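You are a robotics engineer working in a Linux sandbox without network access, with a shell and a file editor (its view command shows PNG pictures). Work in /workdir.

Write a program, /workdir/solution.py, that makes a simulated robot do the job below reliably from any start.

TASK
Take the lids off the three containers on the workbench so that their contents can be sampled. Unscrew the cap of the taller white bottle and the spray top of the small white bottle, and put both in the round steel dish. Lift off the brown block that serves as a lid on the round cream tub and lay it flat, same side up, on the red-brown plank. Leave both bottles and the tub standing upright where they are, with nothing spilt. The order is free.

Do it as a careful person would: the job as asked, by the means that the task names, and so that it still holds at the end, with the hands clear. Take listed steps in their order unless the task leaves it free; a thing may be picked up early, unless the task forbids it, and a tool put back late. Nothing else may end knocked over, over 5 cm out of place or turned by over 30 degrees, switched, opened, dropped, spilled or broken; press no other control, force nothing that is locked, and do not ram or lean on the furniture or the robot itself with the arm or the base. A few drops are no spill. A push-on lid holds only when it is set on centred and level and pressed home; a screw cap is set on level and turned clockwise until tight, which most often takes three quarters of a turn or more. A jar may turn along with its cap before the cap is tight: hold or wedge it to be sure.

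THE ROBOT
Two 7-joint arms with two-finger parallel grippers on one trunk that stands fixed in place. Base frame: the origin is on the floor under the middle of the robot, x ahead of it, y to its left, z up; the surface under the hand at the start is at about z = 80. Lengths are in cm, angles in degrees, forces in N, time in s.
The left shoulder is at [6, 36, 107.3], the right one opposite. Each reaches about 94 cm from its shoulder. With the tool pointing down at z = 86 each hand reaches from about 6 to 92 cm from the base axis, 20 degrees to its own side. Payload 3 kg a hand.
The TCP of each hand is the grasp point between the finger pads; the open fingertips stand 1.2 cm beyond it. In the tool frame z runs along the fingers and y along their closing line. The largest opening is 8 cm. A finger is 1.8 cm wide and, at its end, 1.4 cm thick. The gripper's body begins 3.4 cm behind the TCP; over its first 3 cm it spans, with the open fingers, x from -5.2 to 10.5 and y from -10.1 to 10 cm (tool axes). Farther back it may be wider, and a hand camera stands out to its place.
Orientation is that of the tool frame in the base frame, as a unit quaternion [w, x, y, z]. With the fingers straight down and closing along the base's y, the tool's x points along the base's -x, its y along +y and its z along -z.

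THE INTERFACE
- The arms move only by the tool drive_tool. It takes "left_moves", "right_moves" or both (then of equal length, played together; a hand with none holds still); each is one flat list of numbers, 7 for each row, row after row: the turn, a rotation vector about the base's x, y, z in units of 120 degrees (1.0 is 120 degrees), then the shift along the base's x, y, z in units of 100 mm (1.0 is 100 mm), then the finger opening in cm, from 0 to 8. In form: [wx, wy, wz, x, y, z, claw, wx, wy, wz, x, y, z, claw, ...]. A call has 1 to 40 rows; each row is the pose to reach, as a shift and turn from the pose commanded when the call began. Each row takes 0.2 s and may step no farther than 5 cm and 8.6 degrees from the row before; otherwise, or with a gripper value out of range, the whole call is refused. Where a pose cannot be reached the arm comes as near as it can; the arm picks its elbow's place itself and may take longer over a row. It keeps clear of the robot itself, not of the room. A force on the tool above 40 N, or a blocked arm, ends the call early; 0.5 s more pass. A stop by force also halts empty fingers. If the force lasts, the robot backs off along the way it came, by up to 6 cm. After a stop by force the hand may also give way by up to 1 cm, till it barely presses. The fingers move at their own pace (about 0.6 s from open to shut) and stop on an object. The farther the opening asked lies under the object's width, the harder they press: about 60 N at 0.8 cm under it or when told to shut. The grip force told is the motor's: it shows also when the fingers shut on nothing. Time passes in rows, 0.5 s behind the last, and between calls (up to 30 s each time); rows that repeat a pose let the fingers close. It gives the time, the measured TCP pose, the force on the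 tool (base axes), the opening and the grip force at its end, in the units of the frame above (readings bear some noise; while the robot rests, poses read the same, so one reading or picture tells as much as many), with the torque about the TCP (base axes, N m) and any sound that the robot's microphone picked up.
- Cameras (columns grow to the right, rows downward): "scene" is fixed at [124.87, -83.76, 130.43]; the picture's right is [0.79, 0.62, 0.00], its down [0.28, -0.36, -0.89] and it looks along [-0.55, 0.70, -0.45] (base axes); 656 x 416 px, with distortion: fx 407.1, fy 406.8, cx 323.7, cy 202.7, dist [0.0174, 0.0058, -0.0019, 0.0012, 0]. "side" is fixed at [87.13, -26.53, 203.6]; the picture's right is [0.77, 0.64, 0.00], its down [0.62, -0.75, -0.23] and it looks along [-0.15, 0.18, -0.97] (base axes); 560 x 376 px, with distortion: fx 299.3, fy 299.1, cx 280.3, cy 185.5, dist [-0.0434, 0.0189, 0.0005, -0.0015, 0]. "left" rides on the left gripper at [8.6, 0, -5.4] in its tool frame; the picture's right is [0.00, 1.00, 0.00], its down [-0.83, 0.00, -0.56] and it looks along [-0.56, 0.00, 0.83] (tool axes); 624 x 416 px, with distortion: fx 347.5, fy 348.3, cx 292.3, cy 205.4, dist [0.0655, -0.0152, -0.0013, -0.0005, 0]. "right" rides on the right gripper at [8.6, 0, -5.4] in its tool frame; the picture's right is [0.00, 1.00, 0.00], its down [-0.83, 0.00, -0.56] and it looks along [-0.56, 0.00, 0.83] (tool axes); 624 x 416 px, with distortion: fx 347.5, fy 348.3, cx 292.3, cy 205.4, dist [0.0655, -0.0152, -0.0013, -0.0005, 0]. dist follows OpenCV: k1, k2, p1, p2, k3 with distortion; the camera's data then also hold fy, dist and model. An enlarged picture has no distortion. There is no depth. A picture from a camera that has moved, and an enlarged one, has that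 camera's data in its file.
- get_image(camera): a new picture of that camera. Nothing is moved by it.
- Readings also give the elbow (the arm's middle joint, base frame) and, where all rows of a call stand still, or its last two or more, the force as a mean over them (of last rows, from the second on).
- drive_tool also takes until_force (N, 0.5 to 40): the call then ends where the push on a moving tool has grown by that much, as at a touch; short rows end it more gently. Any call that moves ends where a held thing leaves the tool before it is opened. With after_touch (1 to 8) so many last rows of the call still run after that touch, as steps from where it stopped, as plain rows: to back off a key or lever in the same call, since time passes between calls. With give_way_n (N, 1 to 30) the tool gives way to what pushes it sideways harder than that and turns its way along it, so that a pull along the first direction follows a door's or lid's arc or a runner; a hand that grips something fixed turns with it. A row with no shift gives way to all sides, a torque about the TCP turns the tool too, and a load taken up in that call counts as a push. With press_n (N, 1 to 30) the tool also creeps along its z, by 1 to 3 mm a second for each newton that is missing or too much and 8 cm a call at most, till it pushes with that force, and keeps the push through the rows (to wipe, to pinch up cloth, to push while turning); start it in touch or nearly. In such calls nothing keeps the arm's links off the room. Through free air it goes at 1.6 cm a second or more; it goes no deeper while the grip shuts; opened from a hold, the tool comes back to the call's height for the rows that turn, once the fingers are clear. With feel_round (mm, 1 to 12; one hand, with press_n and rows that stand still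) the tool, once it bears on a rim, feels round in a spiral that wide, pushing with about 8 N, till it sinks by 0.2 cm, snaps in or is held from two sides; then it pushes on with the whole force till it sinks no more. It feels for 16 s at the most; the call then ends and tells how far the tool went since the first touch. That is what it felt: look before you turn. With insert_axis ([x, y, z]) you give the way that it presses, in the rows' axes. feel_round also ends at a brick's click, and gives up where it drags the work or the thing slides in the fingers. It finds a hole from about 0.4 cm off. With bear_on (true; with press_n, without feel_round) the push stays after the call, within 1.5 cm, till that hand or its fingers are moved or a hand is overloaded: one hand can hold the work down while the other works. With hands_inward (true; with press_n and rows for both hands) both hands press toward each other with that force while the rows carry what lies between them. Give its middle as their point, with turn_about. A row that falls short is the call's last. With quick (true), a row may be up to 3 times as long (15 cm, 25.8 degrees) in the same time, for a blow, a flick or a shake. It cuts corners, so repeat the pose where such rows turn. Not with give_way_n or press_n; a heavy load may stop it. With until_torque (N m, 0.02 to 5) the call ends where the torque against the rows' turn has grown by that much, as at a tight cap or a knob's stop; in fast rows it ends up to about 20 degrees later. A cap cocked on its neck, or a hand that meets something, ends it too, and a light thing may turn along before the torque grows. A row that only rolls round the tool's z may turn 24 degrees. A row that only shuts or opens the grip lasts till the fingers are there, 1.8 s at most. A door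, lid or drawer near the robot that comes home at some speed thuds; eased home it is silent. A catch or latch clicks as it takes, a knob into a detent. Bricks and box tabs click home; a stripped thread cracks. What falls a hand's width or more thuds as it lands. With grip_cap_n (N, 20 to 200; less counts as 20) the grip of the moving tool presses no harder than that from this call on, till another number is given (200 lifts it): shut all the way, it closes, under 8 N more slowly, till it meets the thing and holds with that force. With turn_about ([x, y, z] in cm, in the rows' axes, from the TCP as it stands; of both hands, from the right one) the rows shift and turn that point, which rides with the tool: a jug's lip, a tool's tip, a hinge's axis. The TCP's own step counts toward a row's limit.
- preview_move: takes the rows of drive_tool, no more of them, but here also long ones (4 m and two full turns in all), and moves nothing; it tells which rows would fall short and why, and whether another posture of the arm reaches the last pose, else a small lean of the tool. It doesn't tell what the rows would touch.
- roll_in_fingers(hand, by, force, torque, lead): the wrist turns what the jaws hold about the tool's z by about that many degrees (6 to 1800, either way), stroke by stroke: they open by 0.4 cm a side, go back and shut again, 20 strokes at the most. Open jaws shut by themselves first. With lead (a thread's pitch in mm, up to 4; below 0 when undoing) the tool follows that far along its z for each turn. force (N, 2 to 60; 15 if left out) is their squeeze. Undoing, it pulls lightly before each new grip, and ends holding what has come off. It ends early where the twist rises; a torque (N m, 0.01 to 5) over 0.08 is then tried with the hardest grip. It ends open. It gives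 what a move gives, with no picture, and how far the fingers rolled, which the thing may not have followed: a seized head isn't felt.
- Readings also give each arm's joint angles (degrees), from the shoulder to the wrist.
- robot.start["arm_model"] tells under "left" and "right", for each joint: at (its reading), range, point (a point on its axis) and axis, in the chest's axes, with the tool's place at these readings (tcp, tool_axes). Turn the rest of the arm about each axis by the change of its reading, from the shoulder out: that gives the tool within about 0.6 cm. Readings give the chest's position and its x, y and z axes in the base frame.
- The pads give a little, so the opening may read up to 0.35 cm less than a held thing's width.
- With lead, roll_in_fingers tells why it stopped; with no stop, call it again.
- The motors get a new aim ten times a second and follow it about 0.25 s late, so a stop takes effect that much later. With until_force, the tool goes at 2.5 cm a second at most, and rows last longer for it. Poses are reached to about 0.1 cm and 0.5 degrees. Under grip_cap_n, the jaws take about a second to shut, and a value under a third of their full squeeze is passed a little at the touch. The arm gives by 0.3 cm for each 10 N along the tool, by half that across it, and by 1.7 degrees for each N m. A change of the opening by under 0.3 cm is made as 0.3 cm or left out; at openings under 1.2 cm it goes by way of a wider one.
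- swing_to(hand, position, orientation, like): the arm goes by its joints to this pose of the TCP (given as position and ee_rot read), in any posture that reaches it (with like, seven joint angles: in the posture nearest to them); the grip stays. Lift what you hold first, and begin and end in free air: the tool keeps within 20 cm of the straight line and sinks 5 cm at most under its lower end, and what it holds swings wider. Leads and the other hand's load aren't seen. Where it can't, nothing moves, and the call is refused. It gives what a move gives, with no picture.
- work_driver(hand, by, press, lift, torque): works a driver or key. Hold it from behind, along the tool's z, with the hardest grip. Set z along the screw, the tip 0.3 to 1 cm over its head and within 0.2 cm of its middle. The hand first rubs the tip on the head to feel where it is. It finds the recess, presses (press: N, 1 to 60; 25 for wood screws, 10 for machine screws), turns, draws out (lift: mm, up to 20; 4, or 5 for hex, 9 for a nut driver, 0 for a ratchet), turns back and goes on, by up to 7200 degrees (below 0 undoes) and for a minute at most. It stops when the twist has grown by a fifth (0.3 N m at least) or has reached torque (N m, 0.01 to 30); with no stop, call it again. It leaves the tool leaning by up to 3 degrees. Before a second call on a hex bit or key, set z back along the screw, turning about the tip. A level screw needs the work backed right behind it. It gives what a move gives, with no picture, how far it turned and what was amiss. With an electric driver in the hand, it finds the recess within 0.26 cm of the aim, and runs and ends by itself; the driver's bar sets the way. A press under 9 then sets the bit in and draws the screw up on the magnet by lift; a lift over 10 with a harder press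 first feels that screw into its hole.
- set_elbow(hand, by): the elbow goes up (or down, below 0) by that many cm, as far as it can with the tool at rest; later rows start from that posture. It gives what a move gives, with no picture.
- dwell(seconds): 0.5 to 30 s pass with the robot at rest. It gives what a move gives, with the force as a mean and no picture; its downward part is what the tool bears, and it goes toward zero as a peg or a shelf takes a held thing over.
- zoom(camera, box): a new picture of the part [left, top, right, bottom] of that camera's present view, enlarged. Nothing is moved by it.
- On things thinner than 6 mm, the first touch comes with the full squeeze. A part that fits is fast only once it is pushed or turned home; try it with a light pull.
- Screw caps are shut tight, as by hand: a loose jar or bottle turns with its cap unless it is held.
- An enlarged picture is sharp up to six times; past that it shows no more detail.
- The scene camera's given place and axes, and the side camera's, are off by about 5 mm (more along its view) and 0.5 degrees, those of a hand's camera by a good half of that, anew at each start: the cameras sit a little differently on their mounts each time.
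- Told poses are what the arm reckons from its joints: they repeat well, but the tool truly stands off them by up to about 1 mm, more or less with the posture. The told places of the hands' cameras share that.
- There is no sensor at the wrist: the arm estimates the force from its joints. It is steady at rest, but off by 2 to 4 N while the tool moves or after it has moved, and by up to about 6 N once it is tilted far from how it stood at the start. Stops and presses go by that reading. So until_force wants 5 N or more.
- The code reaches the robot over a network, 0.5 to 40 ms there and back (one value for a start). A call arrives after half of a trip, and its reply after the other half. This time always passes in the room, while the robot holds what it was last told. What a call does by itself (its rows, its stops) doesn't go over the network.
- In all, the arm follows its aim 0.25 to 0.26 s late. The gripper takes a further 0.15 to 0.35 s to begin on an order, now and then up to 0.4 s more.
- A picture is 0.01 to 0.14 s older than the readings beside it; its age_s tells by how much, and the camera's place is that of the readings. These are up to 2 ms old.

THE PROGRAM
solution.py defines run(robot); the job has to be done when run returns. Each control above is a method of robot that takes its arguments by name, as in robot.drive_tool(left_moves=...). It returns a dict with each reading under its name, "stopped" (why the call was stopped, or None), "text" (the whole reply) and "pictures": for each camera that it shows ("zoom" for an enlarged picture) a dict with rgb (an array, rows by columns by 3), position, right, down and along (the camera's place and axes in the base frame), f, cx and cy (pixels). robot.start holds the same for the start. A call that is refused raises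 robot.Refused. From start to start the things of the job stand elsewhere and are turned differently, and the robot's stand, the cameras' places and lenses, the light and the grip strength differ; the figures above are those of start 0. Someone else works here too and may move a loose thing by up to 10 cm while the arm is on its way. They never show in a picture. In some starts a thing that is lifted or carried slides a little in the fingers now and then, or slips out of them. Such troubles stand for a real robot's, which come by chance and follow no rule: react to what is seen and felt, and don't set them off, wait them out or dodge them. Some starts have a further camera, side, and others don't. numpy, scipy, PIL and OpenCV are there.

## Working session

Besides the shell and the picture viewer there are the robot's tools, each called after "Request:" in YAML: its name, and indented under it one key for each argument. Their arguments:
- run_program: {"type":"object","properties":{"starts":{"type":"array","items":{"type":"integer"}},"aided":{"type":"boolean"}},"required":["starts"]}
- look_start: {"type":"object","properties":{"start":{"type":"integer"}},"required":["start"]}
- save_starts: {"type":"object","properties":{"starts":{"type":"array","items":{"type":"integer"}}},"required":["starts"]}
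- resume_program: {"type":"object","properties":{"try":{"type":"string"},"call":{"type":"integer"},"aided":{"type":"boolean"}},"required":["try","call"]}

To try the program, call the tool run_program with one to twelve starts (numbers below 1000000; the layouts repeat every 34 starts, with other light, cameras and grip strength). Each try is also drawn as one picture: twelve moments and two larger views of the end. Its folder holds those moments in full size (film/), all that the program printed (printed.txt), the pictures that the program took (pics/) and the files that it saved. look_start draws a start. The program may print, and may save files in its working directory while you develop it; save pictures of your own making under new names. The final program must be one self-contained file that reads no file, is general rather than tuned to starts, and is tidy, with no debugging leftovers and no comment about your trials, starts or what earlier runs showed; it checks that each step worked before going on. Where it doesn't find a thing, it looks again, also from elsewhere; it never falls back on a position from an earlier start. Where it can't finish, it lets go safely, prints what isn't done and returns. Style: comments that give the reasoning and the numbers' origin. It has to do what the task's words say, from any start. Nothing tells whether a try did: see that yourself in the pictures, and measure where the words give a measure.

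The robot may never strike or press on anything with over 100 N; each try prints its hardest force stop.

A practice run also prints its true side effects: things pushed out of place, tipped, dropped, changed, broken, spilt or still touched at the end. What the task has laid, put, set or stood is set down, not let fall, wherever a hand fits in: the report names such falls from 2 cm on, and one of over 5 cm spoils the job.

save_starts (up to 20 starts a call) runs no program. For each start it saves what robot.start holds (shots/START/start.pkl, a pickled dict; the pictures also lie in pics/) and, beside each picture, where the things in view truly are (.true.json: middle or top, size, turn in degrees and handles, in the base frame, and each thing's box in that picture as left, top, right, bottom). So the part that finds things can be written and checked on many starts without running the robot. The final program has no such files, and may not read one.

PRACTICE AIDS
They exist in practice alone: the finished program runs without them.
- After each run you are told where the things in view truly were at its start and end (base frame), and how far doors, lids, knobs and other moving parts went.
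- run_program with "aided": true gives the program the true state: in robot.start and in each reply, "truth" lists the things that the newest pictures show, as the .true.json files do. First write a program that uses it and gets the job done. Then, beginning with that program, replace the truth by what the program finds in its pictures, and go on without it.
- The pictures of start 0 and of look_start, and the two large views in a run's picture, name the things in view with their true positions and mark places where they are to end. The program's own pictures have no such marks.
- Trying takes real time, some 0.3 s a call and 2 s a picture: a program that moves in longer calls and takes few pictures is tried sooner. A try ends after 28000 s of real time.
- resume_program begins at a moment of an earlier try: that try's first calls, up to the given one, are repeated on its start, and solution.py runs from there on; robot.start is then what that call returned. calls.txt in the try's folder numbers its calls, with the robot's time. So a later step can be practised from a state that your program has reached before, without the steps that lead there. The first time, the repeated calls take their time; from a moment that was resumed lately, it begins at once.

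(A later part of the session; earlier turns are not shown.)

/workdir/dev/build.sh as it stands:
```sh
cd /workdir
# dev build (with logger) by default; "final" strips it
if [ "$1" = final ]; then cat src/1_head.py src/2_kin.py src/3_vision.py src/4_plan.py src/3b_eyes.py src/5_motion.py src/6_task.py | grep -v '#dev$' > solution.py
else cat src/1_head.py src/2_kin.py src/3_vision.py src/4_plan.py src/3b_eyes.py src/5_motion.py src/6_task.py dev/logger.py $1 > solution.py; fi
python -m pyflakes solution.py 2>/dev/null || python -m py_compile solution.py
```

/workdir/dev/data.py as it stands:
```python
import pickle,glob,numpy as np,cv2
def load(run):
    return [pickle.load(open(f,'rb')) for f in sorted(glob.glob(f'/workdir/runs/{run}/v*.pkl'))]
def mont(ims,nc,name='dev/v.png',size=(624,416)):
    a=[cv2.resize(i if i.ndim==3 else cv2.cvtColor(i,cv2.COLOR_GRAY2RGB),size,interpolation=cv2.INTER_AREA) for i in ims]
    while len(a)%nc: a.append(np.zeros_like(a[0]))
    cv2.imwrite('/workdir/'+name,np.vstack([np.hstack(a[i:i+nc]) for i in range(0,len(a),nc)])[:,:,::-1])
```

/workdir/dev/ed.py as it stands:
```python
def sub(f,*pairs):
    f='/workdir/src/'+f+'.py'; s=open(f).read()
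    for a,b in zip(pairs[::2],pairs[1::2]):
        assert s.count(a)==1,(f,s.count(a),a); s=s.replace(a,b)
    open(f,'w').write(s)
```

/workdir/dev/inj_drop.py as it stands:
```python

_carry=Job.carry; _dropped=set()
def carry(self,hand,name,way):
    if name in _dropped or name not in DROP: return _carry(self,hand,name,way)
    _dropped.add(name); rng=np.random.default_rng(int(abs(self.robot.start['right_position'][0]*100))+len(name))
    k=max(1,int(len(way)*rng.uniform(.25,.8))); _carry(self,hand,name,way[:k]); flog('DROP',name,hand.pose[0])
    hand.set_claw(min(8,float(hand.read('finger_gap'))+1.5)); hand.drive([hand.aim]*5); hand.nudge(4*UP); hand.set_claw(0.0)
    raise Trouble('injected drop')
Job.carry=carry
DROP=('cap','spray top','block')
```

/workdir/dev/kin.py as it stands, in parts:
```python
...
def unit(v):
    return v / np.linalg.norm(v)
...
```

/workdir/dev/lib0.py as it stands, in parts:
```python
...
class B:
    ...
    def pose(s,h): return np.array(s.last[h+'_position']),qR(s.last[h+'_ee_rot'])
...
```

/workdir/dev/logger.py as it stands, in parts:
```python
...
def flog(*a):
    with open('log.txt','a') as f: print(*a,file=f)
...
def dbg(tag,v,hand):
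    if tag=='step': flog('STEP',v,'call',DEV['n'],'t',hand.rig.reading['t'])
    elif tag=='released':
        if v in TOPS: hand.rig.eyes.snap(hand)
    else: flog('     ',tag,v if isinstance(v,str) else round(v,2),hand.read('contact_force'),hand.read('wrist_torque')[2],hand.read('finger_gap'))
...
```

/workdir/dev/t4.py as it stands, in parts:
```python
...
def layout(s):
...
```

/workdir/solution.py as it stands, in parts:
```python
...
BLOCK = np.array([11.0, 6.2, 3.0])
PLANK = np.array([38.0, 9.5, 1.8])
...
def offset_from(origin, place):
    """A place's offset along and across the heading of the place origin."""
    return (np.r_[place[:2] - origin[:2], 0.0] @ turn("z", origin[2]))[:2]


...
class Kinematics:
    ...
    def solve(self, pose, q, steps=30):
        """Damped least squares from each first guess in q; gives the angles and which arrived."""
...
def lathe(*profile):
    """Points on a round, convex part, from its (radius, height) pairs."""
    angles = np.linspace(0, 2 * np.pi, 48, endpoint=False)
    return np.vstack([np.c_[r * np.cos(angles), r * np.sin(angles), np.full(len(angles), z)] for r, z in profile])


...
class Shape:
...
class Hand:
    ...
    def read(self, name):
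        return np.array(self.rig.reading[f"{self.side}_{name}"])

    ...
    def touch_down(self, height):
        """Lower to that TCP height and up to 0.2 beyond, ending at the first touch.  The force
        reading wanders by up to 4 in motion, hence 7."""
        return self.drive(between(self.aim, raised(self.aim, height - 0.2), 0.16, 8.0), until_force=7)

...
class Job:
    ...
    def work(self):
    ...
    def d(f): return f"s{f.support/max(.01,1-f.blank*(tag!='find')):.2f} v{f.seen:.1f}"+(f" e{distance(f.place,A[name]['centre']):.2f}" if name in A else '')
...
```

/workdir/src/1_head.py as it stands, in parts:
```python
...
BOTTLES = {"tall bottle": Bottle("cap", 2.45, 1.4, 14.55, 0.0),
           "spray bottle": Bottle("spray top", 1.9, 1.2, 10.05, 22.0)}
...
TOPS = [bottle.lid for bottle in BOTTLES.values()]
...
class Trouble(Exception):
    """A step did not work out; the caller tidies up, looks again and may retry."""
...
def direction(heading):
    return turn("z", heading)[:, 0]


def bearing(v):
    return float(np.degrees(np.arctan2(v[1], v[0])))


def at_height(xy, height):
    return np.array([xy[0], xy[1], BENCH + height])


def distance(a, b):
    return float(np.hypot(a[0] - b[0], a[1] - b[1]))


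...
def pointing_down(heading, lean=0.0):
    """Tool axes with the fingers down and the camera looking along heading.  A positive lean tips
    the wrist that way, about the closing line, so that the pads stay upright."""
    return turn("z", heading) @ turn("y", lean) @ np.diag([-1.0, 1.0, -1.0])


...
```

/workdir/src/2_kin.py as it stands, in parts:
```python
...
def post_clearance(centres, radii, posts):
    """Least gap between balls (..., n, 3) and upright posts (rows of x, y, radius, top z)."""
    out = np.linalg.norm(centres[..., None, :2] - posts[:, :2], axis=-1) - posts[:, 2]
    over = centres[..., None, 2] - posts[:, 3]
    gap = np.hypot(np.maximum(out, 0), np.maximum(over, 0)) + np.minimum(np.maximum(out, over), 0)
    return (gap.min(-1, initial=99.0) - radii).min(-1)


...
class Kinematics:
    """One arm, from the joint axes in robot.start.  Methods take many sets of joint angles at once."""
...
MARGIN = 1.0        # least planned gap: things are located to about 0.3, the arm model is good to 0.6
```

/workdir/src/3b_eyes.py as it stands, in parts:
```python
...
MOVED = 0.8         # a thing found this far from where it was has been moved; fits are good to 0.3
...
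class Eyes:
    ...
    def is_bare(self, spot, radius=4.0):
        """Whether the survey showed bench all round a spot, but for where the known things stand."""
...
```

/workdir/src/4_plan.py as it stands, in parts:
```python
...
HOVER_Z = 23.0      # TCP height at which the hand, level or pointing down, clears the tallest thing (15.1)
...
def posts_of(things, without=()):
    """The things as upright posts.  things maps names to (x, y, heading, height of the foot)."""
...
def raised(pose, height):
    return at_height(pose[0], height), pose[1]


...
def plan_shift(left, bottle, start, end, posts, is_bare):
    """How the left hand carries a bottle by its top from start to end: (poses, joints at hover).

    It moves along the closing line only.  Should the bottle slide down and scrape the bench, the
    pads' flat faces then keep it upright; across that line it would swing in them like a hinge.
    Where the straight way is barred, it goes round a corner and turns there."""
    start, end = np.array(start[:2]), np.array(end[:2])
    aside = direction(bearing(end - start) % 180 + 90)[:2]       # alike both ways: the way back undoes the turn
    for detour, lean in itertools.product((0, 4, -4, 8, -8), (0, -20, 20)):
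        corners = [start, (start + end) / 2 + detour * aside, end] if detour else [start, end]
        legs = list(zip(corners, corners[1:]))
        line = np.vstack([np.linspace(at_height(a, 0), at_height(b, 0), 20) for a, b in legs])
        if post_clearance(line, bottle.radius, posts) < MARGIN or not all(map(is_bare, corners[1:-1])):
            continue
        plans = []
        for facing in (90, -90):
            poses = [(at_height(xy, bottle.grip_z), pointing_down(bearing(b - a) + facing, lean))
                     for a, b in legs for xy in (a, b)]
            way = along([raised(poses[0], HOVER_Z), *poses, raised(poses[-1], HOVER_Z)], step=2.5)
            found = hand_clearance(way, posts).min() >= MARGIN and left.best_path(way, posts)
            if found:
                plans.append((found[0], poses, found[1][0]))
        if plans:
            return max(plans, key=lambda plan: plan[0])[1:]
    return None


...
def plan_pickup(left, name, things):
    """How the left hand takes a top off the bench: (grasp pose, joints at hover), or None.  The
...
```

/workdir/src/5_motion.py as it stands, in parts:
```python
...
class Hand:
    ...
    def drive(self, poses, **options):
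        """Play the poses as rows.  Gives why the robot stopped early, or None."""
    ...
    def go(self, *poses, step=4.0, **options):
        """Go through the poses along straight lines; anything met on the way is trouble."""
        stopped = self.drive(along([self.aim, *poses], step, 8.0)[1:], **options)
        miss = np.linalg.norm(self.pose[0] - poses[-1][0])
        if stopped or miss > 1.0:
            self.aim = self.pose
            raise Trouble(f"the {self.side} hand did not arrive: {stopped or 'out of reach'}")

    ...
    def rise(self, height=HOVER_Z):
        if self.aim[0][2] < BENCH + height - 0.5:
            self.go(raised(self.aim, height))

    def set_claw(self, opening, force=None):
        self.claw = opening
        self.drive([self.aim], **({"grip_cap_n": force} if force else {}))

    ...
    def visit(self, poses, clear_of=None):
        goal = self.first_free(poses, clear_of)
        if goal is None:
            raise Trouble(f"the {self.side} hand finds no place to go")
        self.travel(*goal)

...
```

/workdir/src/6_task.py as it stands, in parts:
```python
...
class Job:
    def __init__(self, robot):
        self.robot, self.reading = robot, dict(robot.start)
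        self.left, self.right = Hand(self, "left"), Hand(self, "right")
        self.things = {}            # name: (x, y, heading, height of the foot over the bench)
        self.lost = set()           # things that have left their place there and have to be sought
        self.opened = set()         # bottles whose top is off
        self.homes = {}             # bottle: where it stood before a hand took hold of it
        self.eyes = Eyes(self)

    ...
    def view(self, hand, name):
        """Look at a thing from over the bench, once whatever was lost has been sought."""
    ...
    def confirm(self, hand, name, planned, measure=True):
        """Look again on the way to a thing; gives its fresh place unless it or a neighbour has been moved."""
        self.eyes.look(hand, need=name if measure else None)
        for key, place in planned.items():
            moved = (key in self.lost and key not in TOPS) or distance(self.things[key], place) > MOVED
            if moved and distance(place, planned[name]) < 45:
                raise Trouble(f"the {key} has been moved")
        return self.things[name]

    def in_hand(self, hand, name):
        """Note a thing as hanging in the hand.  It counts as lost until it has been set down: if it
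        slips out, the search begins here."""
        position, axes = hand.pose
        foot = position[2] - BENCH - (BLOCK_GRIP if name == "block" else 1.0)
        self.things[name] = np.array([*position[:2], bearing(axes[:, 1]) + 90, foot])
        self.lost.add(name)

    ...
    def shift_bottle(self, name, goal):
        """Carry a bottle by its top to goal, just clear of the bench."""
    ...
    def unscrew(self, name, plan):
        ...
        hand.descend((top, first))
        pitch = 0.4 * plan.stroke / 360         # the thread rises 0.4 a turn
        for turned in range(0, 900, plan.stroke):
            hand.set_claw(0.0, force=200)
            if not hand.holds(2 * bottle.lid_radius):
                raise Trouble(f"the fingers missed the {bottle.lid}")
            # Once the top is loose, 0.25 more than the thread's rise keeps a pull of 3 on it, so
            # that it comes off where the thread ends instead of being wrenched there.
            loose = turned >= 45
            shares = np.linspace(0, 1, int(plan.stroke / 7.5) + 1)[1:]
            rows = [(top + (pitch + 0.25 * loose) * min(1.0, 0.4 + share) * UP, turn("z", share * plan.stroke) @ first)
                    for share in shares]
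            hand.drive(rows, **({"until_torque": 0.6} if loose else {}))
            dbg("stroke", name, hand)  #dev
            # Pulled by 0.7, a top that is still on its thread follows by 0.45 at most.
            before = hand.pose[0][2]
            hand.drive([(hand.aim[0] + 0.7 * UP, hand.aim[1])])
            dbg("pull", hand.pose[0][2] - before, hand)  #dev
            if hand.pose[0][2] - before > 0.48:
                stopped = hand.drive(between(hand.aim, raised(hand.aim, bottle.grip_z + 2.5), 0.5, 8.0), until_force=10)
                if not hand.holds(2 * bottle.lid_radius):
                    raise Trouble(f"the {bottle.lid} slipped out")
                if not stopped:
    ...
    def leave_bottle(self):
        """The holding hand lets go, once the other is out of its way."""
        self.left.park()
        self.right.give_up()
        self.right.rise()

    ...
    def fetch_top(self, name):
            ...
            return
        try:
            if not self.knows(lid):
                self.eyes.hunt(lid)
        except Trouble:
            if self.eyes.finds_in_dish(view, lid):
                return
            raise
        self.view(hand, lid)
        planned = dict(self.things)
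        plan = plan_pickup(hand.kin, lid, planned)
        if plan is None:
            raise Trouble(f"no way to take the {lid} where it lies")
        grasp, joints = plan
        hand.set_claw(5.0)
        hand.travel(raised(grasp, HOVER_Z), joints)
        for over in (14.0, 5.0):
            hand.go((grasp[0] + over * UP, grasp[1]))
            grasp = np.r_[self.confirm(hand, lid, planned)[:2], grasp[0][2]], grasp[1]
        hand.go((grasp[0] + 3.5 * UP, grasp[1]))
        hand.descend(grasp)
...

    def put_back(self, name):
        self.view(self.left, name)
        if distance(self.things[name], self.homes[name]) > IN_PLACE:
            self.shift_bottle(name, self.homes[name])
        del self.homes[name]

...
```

```bash
cd /workdir; cat runs/022_start25/printed.txt runs/023_start25/printed.txt | cut -c1-100; cd dev; python - <<'E'
from ed import sub
sub('6_task','''        self.opened = set()         # bottles whose top is off
''','''        self.loosened = set()       # bottles whose top has had its first stroke
        self.opened = set()         # bottles whose top is off
''','loose = turned >= 45','loose = name in self.loosened','''            dbg("stroke", name, hand)  #dev
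''','''            self.loosened.add(name)
            dbg("stroke", name, hand)  #dev
''','''            moved = (key in self.lost and key not in TOPS) or distance(self.things[key], place) > MOVED
''','''            limit = 2 * MOVED if key == "block" else MOVED      # a leaning block's place varies with the view
            moved = (key in self.lost and key not in TOPS) or distance(self.things[key], place) > limit
''','''        self.view(hand, lid)
        planned = dict(self.things)
''','''        self.view(hand, lid)
        if plan_pickup(hand.kin, lid, self.things) is None:
            self.make_room(lid)
        planned = dict(self.things)
''','''    def put_back(self, name):''','''    def make_room(self, lid):
        """If a bottle bars the way to a top on the bench, carry it aside; it is put back later."""
        arm, top = self.left.kin, self.things[lid]
        name = min(BOTTLES, key=lambda key: distance(self.things.get(key, (0, 0)), top))
        place, posts = self.things[name], posts_of(self.things, [name])
        for reach, veer in itertools.product((6, 10), (0, 30, -30, 60, -60, 90, -90)):
            spot = place + np.r_[reach * direction(bearing(place - top) + veer), 0]
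            ways = (plan_shift(arm, BOTTLES[name], a, b, posts, self.eyes.is_bare) for a, b in ((place, spot), (spot, place)))
            if self.eyes.is_bare(spot) and plan_pickup(arm, lid, {**self.things, name: spot}) and all(ways):
                self.shift_bottle(name, spot)
                return

    def put_back(self, name):''')
sub('4_plan','''        if post_clearance(line, bottle.radius, posts) < MARGIN or not all(map(is_bare, corners[1:-1])):
''','''        if post_clearance(line, bottle.radius, posts) < margin or not all(map(is_bare, corners[1:-1])):
''','''    for detour, lean in itertools.product((0, 4, -4, 8, -8), (0, -20, 20)):
''','''    # To or from a tight spot, a way that is no tighter will do.
    ends = np.array([at_height(start, 0), at_height(end, 0)])
    margin = min(MARGIN, post_clearance(ends, bottle.radius, posts) - 0.05)
    for detour, lean in itertools.product((0, 4, -4, 8, -8), (0, -20, 20)):
''','''[at_height(start, 0), at_height(end, 0)]''','''[at_height(start, 0), at_height(end, 0)]''')
sub('6_task','''            if self.eyes.is_bare(spot) and plan_pickup(arm, lid, {**self.things, name: spot}) and all(ways):
''','''            free = self.eyes.is_bare(spot) and post_clearance(at_height(spot, 0)[None], BOTTLES[name].radius, posts) > 2
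            if free and plan_pickup(arm, lid, {**self.things, name: spot}) and all(ways):
''')
E
cd ..; sh dev/build.sh dev/inj_drop.py
```

```text
injected drop; looking again
injected drop; looking again
no way to the dish; looking again
no way to the dish; looking again
the cap has been moved; looking again
the cap has been moved; looking again
no way to the dish; looking again
no way to the dish; looking again
the cap has been moved; looking again
the cap has been moved; looking again
no way to the dish; looking again
the cap has been moved; looking again
not done: the cap is not in the dish
not done: the spray bottle is still shut
injected drop; looking again
injected drop; looking again
injected drop; looking again
the spray top cannot be found; looking again
the spray top cannot be found; looking again
the spray top cannot be found; looking again
the spray top cannot be found; looking again
the spray top cannot be found; looking again
not done: the spray top is not in the dish
```

Request:
run_program:
  starts: [30]
  aided: true

```text
start 30: the program ran to its end; ended at 443 s after 330 calls; force stops 0; side effects: none; picture: runs/029_start30/film.png
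truly, at the start (base frame, cm): refill bottle middle [53.9, 25.5, 87.4], turned 155.0 degrees; steel parts dish middle [67.6, 49.4, 81.9], turned -7.0 degrees; small spray bottle middle [67.1, 31.6, 85.1], turned 9.0 degrees; sanding block middle [73.0, -5.0, 90.0], turned 90.0 degrees; hardwood plank middle [73.7, -31.2, 80.9], turned 170.0 degrees; bottle cap middle [53.9, 25.5, 94.3], turned 155.0 degrees; spray button middle [67.1, 31.6, 91.5], slid to -0.0 (shut 0.0, open 0.4); sprayer collar middle [67.1, 31.6, 89.8], turned 9.0 degrees; screw tub middle [73.0, -5.0, 84.3], turned 90.0 degrees
truly, at the end (base frame, cm): refill bottle middle [53.9, 25.5, 87.4], turned 155.0 degrees; steel parts dish middle [67.6, 49.4, 81.9], turned -7.0 degrees; small spray bottle middle [67.1, 31.7, 85.1], turned 7.0 degrees; sanding block middle [74.1, -30.7, 83.3], turned 171.0 degrees; hardwood plank middle [73.7, -31.2, 80.9], turned 170.0 degrees; bottle cap middle [65.8, 48.6, 81.2], turned 171.0 degrees
truly, parts that move: spray button slides from 0 (shut) to 4 (open) mm: -0 at the start, -0 to -0 on the way, -0 at the end; battery release button slides from 0 (shut) to 4 (open) mm: -0 at the start, -0 to -0 on the way, -0 at the end
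injected drop; looking again
injected drop; looking again
injected drop; looking again
```

```bash
cd /workdir; grep "STEP\|DROP\|JUMP\|STOP\|sharp" runs/029_start30/log.txt | cut -c1-150 | tr -s ' '; python - <<'E'
import cv2
im=cv2.imread('runs/029_start30/film.png'); cv2.imwrite('dev/v.png',im[600:,:640])
E
```

```text
STEP the bench has not been looked over call 0 t 0.0
STEP the block is not on the plank call 24 t 24.6
DROP block [ 73.42 -23.72 84.98]
JUMP call 42 lay_block/carry/set_claw/drive block 2.4 [73.4, -23.7, 84.8] [73.8, -23.1, 82.5] 14
STEP the block is not on the plank call 50 t 68.0
JUMP call 76 set_down/release/set_claw/drive block 0.8 [74.2, -31.3, 83.8] [74.1, -30.7, 83.3] 0
STEP the tall bottle is still shut call 82 t 108.1
DROP cap [60.85 36.92 92.46]
JUMP call 133 put_in_dish/carry/set_claw/drive cap 11.6 [61.0, 36.8, 92.2] [62.6, 35.6, 80.8] 0
STEP the cap is not in the dish call 148 t 201.8
 p29 sharp cap s0.000 v1
 p36 sharp cap s0.087 v1
STEP the tall bottle is not back in its place call 180 t 244.5
STEP the spray bottle is still shut call 183 t 249.3
DROP spray top [70.61 34.74 86.99]
JUMP call 242 put_in_dish/carry/set_claw/drive spray top 6.0 [70.6, 34.7, 86.7] [71.0, 35.1, 80.7] 1
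STEP the spray top is not in the dish call 257 t 353.5
 p55 sharp spray top s0.088 v1
STEP the spray bottle is not back in its place call 289 t 394.6
STEP inspect call 308 t 418.9
```

View /workdir/dev/v.png

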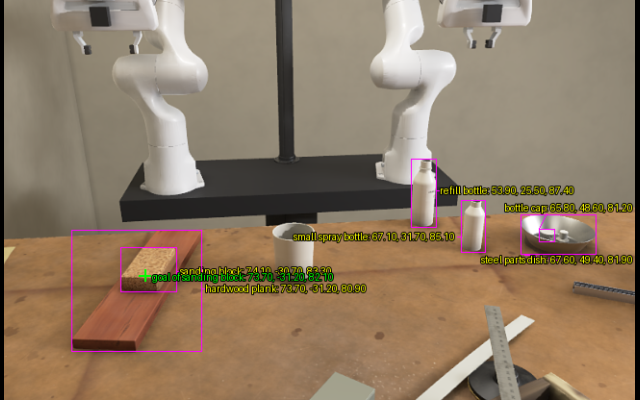

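```bash
cd /workdir; cat > dev/inj_near.py <<'E'

_put=Job.put_in_dish; _done=set()
def put_in_dish(self,lid):
    if lid in _done: return _put(self,lid)
    _done.add(lid); hand=self.left; other='spray bottle' if lid=='cap' else 'tall bottle'
    b=self.things[other]; away=unit(self.things['dish'][:2]-b[:2]); spot=b[:2]+4.6*away
    hand.rise(); hand.visit([(at_height(spot,HOVER_Z),pointing_down(h)) for h in (0,-30,30)])
    hand.go(raised(hand.aim,19.0)); self.in_hand(hand,lid); flog('DROP',lid,hand.pose[0])
    hand.set_claw(4.5); hand.drive([hand.aim]*5); hand.set_claw(0.0)
    raise Trouble('injected drop')
Job.put_in_dish=put_in_dish
E
sh dev/build.sh dev/inj_near.py
```

```text
(no output)
```

Request:
run_program:
  starts: [30,21]
  aided: true

```text
start 30: the program ran to its end; ended at 616 s after 424 calls; force stops 0; side effects: spray bottle/cap on the floor; spray bottle/cap was dropped, not set down; refill bottle/cap was dropped, not set down; picture: runs/030_start30/film.png
truly, at the start (base frame, cm): refill bottle middle [53.9, 25.5, 87.4], turned 155.0 degrees; steel parts dish middle [67.6, 49.4, 81.9], turned -7.0 degrees; small spray bottle middle [67.1, 31.6, 85.1], turned 9.0 degrees; sanding block middle [73.0, -5.0, 90.0], turned 90.0 degrees; hardwood plank middle [73.7, -31.2, 80.9], turned 170.0 degrees; bottle cap middle [53.9, 25.5, 94.3], turned 155.0 degrees; spray button middle [67.1, 31.6, 91.5], slid to -0.0 (shut 0.0, open 0.4); sprayer collar middle [67.1, 31.6, 89.8], turned 9.0 degrees; screw tub middle [73.0, -5.0, 84.3], turned 90.0 degrees
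truly, at the end (base frame, cm): refill bottle middle [54.0, 25.5, 87.4], turned 155.0 degrees; steel parts dish middle [67.6, 49.4, 81.9], turned -7.0 degrees; small spray bottle middle [67.1, 31.5, 85.1], turned 5.0 degrees; sanding block middle [73.8, -31.1, 83.3], turned 170.0 degrees; hardwood plank middle [73.7, -31.2, 80.9], turned 170.0 degrees
truly, parts that move: spray button slides from 0 (shut) to 4 (open) mm: -0 at the start, -0 to -0 on the way, -0 at the end
injected drop; looking again
injected drop; looking again
the spray top cannot be found; looking again
the spray top cannot be found; looking again
the spray top cannot be found; looking again
the spray top cannot be found; looking again
the spray top cannot be found; looking again
not done: the spray top is not in the dish

start 21: the program ran to its end; ended at 573 s after 395 calls; force stops 0; side effects: spray bottle/cap on the floor; refill bottle/cap was dropped, not set down; spray bottle/cap was dropped, not set down; picture: runs/030_start21/film.png
truly, at the start (base frame, cm): refill bottle middle [49.1, 17.6, 87.4], turned 29.0 degrees; steel parts dish middle [66.8, 47.7, 81.9], turned -120.0 degrees; small spray bottle middle [71.7, 20.8, 85.1], turned -11.0 degrees; sanding block middle [68.0, -10.0, 90.0], turned 90.0 degrees; hardwood plank middle [63.9, -47.2, 80.9], turned 175.0 degrees; bottle cap middle [49.1, 17.6, 94.3], turned 29.0 degrees; spray button middle [71.7, 20.8, 91.5], slid to -0.0 (shut 0.0, open 0.4); sprayer collar middle [71.7, 20.8, 89.8], turned -11.0 degrees; screw tub middle [68.0, -10.0, 84.3], turned 90.0 degrees
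truly, at the end (base frame, cm): refill bottle middle [49.1, 17.5, 87.4], turned 30.0 degrees; steel parts dish middle [66.8, 47.7, 81.9], turned -120.0 degrees; small spray bottle middle [71.7, 20.8, 85.1], turned -11.0 degrees; sanding block middle [64.0, -47.1, 83.3], turned 175.0 degrees; hardwood plank middle [63.9, -47.2, 80.9], turned 175.0 degrees
truly, parts that move: spray button slides from 0 (shut) to 4 (open) mm: -0 at the start, -0 to -0 on the way, -0 at the end; battery release button slides from 0 (shut) to 4 (open) mm: -0 at the start, -0 to -0 on the way, -0 at the end
injected drop; looking again
injected drop; looking again
the spray top cannot be found; looking again
the spray top cannot be found; looking again
the spray top cannot be found; looking again
the spray top cannot be found; looking again
the spray top cannot be found; looking again
not done: the spray top is not in the dish
```

```bash
cd /workdir; cat > dev/inj_near.py <<'E'

_put=Job.put_in_dish; _done=set()
def put_in_dish(self,lid):
    if lid in _done or lid!='cap': return _put(self,lid)
    _done.add(lid); hand=self.left
    b=self.things['spray bottle']; spot=b[:2]+np.array([-8.0,8.0])
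    self.leave_bottle(); hand.visit([(at_height(spot,HOVER_Z),pointing_down(h)) for h in (-45,135)])
    hand.go(raised(hand.aim,5.0)); self.in_hand(hand,lid); flog('DROP',lid,hand.pose[0])
    raise Trouble('injected drop')
Job.put_in_dish=put_in_dish
_pp=plan_pickup
def plan_pickup(left,name,things):
    return None if distance(things[name],things['spray bottle'])<14 else _pp(left,name,things)
E
sh dev/build.sh dev/inj_near.py; cd dev; cat > t7.py <<'E'
from t4 import *
rng=np.random.default_rng(1); C=collections.Counter()
for s in range(0,34):
    st,T=layout(s); L=Kinematics(st,'left'); T['block']=T['plank']+[0,0,0,1.8]
    name=list(BOTTLES)[s%2]; lid=TOPS[s//2%2]
    while True:
        top=T[name]+np.r_[rng.uniform(BOTTLES[name].radius+1.45,6)*direction(rng.uniform(0,360)),0]
        if post_clearance(at_height(top,0)[None],1.4,posts_of(T,[name]))>0: break
    T[lid]=top
    if plan_pickup(L,lid,T): C['direct']+=1; continue
    name=min(BOTTLES,key=lambda k:distance(T[k],top)); place,posts=T[name],posts_of(T,[name]); bare=lambda p:p[0]>51
    for reach,veer in itertools.product((6,10),(0,30,-30,60,-60,90,-90)):
        spot=place+np.r_[reach*direction(bearing(place-top)+veer),0]
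        if bare(spot) and post_clearance(at_height(spot,0)[None],BOTTLES[name].radius,posts)>2 and plan_pickup(L,lid,{**T,name:spot}) and all(plan_shift(L,BOTTLES[name],a,b,posts,bare) for a,b in((place,spot),(spot,place))): C['room']+=1; break
    else: C['fail']+=1; print(s,lid,{k:T[k][:2].round().tolist() for k in(*BOTTLES,'dish','tub',lid)})
print(C)
E
timeout 550 python t7.py
```

```text
17 cap {'tall bottle': [65.0, 21.0], 'spray bottle': [56.0, 26.0], 'dish': [71.0, 34.0], 'tub': [68.0, -5.0], 'cap': [60.0, 24.0]}
Counter({'room': 23, 'direct': 10, 'fail': 1})
```

Request:
run_program:
  starts: [21]
  aided: true

```text
start 21: the program ran to its end; ended at 367 s after 273 calls; force stops 0; side effects: none; picture: runs/031_start21/film.png
truly, at the start (base frame, cm): refill bottle middle [49.1, 17.6, 87.4], turned 29.0 degrees; steel parts dish middle [66.8, 47.7, 81.9], turned -120.0 degrees; small spray bottle middle [71.7, 20.8, 85.1], turned -11.0 degrees; sanding block middle [68.0, -10.0, 90.0], turned 90.0 degrees; hardwood plank middle [63.9, -47.2, 80.9], turned 175.0 degrees; bottle cap middle [49.1, 17.6, 94.3], turned 29.0 degrees; spray button middle [71.7, 20.8, 91.5], slid to -0.0 (shut 0.0, open 0.4); sprayer collar middle [71.7, 20.8, 89.8], turned -11.0 degrees; screw tub middle [68.0, -10.0, 84.3], turned 90.0 degrees
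truly, at the end (base frame, cm): refill bottle middle [49.2, 17.5, 87.4], turned 30.0 degrees; steel parts dish middle [66.8, 47.7, 81.9], turned -120.0 degrees; small spray bottle middle [71.8, 20.9, 85.1], turned -14.0 degrees; sanding block middle [63.8, -47.1, 83.3], turned -5.0 degrees; hardwood plank middle [63.9, -47.2, 80.9], turned 175.0 degrees; bottle cap middle [65.2, 47.1, 81.2], turned 60.0 degrees; spray button middle [67.1, 50.0, 82.8], slid to -0.0 (shut 0.0, open 0.4)
truly, parts that move: spray button slides from 0 (shut) to 4 (open) mm: -0 at the start, -0 to -0 on the way, -0 at the end; battery release button slides from 0 (shut) to 4 (open) mm: -0 at the start, -0 to -0 on the way, -0 at the end
injected drop; looking again
```

```bash
cd /workdir; grep -c "" runs/031_start21/log.txt; grep "STEP" runs/031_start21/log.txt | cut -c1-70; python - <<'E'
import sys; sys.path.insert(0,'dev')
from data import *
print([d['tag'].split('/')[-4] for d in load('031_start21')[1:] if 'shift' in d['tag']])
E
sh dev/build.sh final; awk 'length>120{print FILENAME":"FNR": "length": "$0}' src/*.py | grep -v '#dev$'; grep -n "log(\|dbg(\|instrument\|#dev" solution.py; python -m pyflakes --version; python - <<'E'
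import re,ast
s=open('/workdir/solution.py').read()
for n in ast.walk(ast.parse(s)):
    names=[n.name] if isinstance(n,(ast.FunctionDef,ast.ClassDef)) else [n.id] if isinstance(n,ast.Name) and isinstance(n.ctx,ast.Store) else [n.attr] if isinstance(n,ast.Attribute) and isinstance(n.ctx,ast.Store) else [n.arg] if isinstance(n,ast.arg) else []
    for k in names:
        if len(re.findall(r'\b'+k+r'\b',s))<2: print('unused',k)
E
```

```text
77
STEP the bench has not been looked over call 0 t 0.0
STEP the block is not on the plank call 24 t 23.9
STEP the tall bottle is still shut call 50 t 62.1
STEP the cap is not in the dish call 118 t 157.7
STEP the tall bottle is not back in its place call 166 t 217.3
STEP the spray bottle is still shut call 169 t 222.4
STEP the spray bottle is not back in its place call 229 t 317.5
STEP inspect call 251 t 345.1
['shift_bottle', 'shift_bottle', 'make_room', 'shift_bottle', 'shift_bottle', 'put_back']
src/3_vision.py:49: 131: COVERS = {"cap": Shape([lathe((1.9, 0), (1.9, 2.0))], "pale", 0.4), "spray top": Shape([lathe((2.3, 0), (2.3, 3.3))], "pale", 0.4)}
src/3_vision.py:251: 129:             step = np.linalg.solve(slopes.T * weights @ slopes + stay, slopes.T * weights @ offsets + stay @ (start - place)[:3])
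src/3b_eyes.py:63: 126:             haunts += [(shape, PLANK[2], self.things["plank"][:2] + PLANK[0] * np.array([[-0.5], [0.5]])) for shape in shapes]
src/6_task.py:89: 122:         return block[3] == PLANK[2] and (np.abs(offset_from(self.things["plank"], block)) < (PLANK - BLOCK)[:2] / 2).all()
src/6_task.py:337: 126:             ways = (plan_shift(arm, BOTTLES[name], a, b, posts, self.eyes.is_bare) for a, b in ((place, spot), (spot, place)))
355:        red, green, blue = np.moveaxis(np.log(cv2.GaussianBlur(rgb, (0, 0), 0.6) + 8), 2, 0)
unused run
python3.13: No module named pyflakes
```

```bash
cd /workdir/dev; python - <<'E'
from ed import sub
sub('1_head','''Lengths are in cm, angles in degrees, forces in N.  The sizes of the things and of the hand's parts
were measured in enlarged pictures, unless a comment names another source.
''','''Lengths are in cm, angles in degrees, forces in N.  The sizes of the things and of the hand's parts
are their given dimensions, with the details measured in enlarged pictures.  A thing's place is
(x, y, heading, height of its foot over the bench); a pose is (TCP position, tool axes as columns).
''','''DISH_FLOOR = 0.4    # its height over the bench, felt by setting things down''','''DISH_FLOOR = 0.4    # height of its inner face over the bench''')
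sub('3_vision','''COVERS = {"cap": Shape([lathe((1.9, 0), (1.9, 2.0))], "pale", 0.4), "spray top": Shape(''','''COVERS = {"cap": Shape([lathe((1.9, 0), (1.9, 2.0))], "pale", 0.4),
          "spray top": Shape(''','''            step = np.linalg.solve(slopes.T * weights @ slopes + stay, slopes.T * weights @ offsets + stay @ (start - place)[:3])
''','''            weighted = slopes.T * weights
            step = np.linalg.solve(weighted @ slopes + stay, weighted @ offsets + stay @ (start - place)[:3])
''','''SHAPES = {
''','''
# A top may stand or lie.  On its side, the spray top rests on collar and button, at 15 degrees.
SHAPES = {
''','''        self.maps = {"pale"''','''        # Each map is scaled by the contrast that its things have against the bench.
        self.maps = {"pale"''')
sub('3b_eyes','''            haunts += [(shape, PLANK[2], self.things["plank"][:2] + PLANK[0] * np.array([[-0.5], [0.5]])) for shape in shapes]
''','''            area = self.things["plank"][:2] + PLANK[0] * np.array([[-0.5], [0.5]])
            haunts += [(shape, PLANK[2], area) for shape in shapes]
''')
sub('4_plan','''    """The things as upright posts.  things maps names to (x, y, heading, height of the foot)."""''','''    """The things (name: place) as upright posts: rows of x, y, radius and the top's z."""''')
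sub('6_task','''        block = self.things["block"]
        return block[3] == PLANK[2] and (np.abs(offset_from(self.things["plank"], block)) < (PLANK - BLOCK)[:2] / 2).all()
''','''        block = self.things["block"]
        off = np.abs(offset_from(self.things["plank"], block))
        return block[3] == PLANK[2] and (off < (PLANK - BLOCK)[:2] / 2).all()
''','''        place, posts = self.things[name], posts_of(self.things, [name])
''','''        bottle, place, posts = BOTTLES[name], self.things[name], posts_of(self.things, [name])
''','''            ways = (plan_shift(arm, BOTTLES[name], a, b,''','''            ways = (plan_shift(arm, bottle, a, b,''','''[None], BOTTLES[name].radius, posts) > 2''','''[None], bottle.radius, posts) > 2''',
'''        self.things = {}            # name: (x, y, heading, height of the foot over the bench)''','''        self.things = {}            # name: place''',
'''IN_PLACE = 1.2      # a bottle this near to its spot is left there''','''IN_PLACE = 1.2      # a bottle this near to its spot is left there; a quarter of what the task allows''',
'''        hand.go(raised(short, 17.0))
''','''        hand.go(raised(short, 17.0))        # still over the bottle's top
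''','''        for turned in range(0, 900, plan.stroke):
''','''        for turned in range(0, 900, plan.stroke):       # the thread is about one turn long; allow for slip
''','''            # that it comes off where the thread ends instead of being wrenched there.
''','''            # that it comes off where the thread ends instead of being wrenched there.  A loose
            # top takes 0.15 N m, a tight one 0.7.
''','''            # Pulled by 0.7, a top that is still on its thread follows by 0.45 at most.
''','''            # Pulled by 0.7, the hand follows all the way if the top is free.  If the thread holds,
            # the arm's give (0.3 for 10 N) takes up 0.25 or more of it.
''','''    def work(self):
        failures''','''    def work(self):
        """Take the steps that are left, each up to five times, then look the work over."""
        failures''','''            except Trouble as trouble:
                print(f"{trouble}; looking again")
''','''            except (Trouble, LookupError, ValueError, cv2.error) as trouble:    # the latter from an unusable picture
                print(f"{trouble}; looking again")
''')
sub('5_motion','''            self.touch_down(1.5)
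''','''            self.touch_down(1.5)            # at the lowest, the fingertips end just over the bench
''','''ROW_TIME = 0.2
''','''ROW_TIME = 0.2      # s for each row of drive_tool
''')
E
cd ..; sh dev/build.sh final; awk 'length>120{print FNR": "length}' solution.py; wc -l solution.py; cp solution.py dev/final_a.py
```

```text
1624 solution.py
```

Request:
run_program:
  starts: [1000]

```text
start 1000: the program ran to its end; ended at 291 s after 206 calls; force stops 0; side effects: none; picture: runs/032_start1000/film.png
truly, at the start (base frame, cm): refill bottle middle [57.8, 2.2, 87.4], turned 146.0 degrees; steel parts dish middle [56.7, 37.4, 81.9], turned 177.0 degrees; small spray bottle middle [56.1, 16.8, 85.1], turned -119.0 degrees; sanding block middle [73.0, -5.0, 90.0], turned 90.0 degrees; hardwood plank middle [82.5, -40.8, 80.9], turned -3.0 degrees; spray button middle [56.1, 16.8, 91.5], slid to -0.0 (shut 0.0, open 0.4); sprayer collar middle [56.1, 16.8, 89.8], turned -119.0 degrees; bottle cap middle [57.8, 2.2, 94.3], turned 146.0 degrees; screw tub middle [73.0, -5.0, 84.3], turned 90.0 degrees
truly, at the end (base frame, cm): refill bottle middle [57.8, 2.1, 87.4], turned 146.0 degrees; steel parts dish middle [56.7, 37.4, 81.9], turned 177.0 degrees; small spray bottle middle [56.1, 16.8, 85.1], turned -119.0 degrees; sanding block middle [82.6, -40.8, 83.3], turned 177.0 degrees; hardwood plank middle [82.5, -40.8, 80.9], turned -3.0 degrees; spray button middle [57.2, 39.9, 82.8], slid to -0.0 (shut 0.0, open 0.4); bottle cap middle [56.5, 35.9, 81.2], turned 112.0 degrees; sprayer collar middle [57.2, 39.9, 81.1], turned -93.0 degrees
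truly, parts that move: spray button slides from 0 (shut) to 4 (open) mm: -0 at the start, -0 to -0 on the way, -0 at the end
```

View /workdir/runs/032_start1000/film.png

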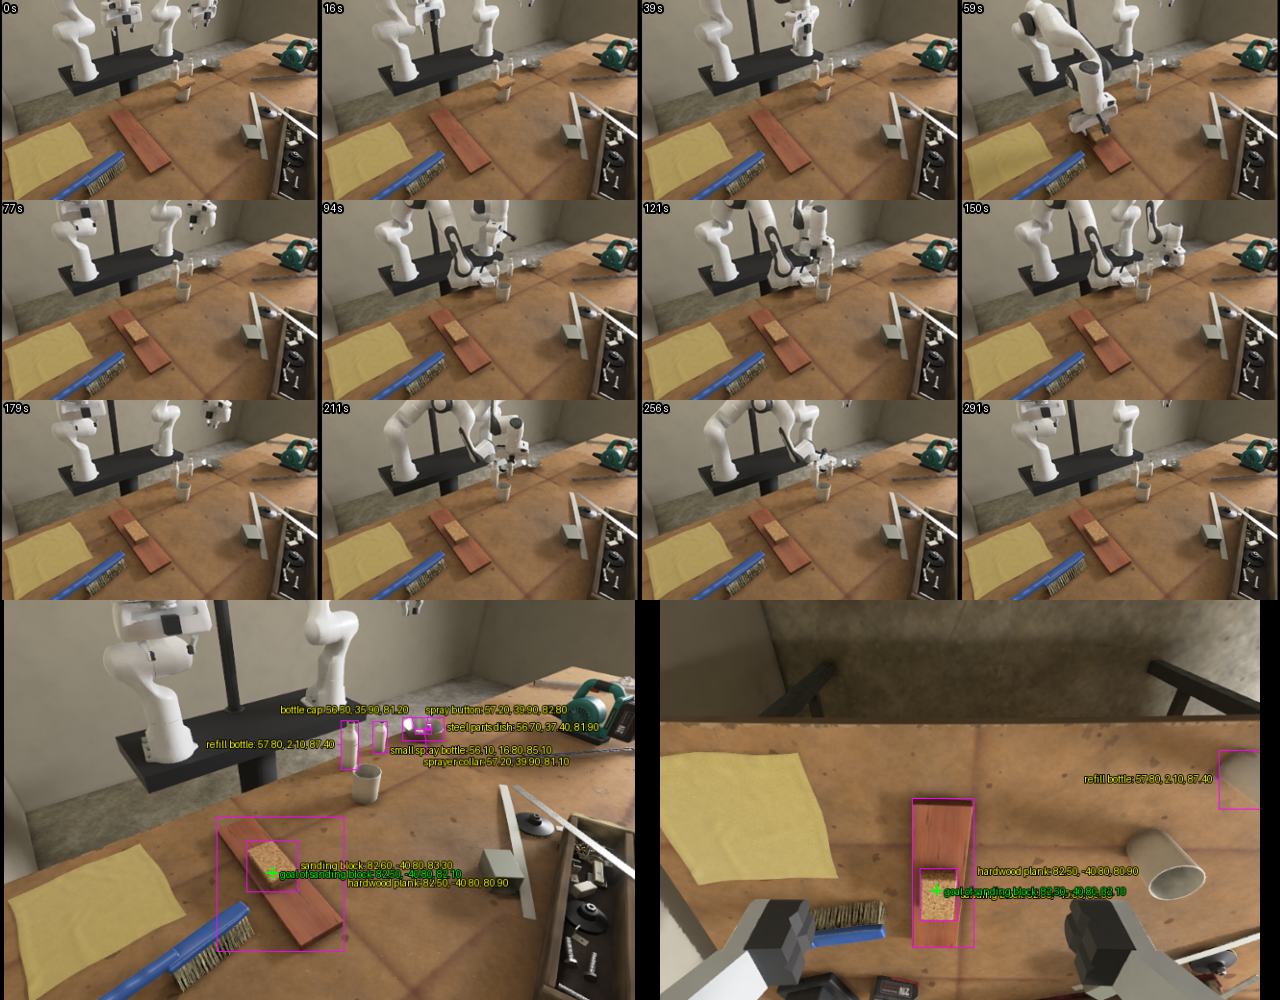

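```bash
cd /workdir; python -c "
for s in (1000,): print(s%34)
print([(s,s%34) for s in range(1001,1013)])"
```

```text
14
[(1001, 15), (1002, 16), (1003, 17), (1004, 18), (1005, 19), (1006, 20), (1007, 21), (1008, 22), (1009, 23), (1010, 24), (1011, 25), (1012, 26)]
```

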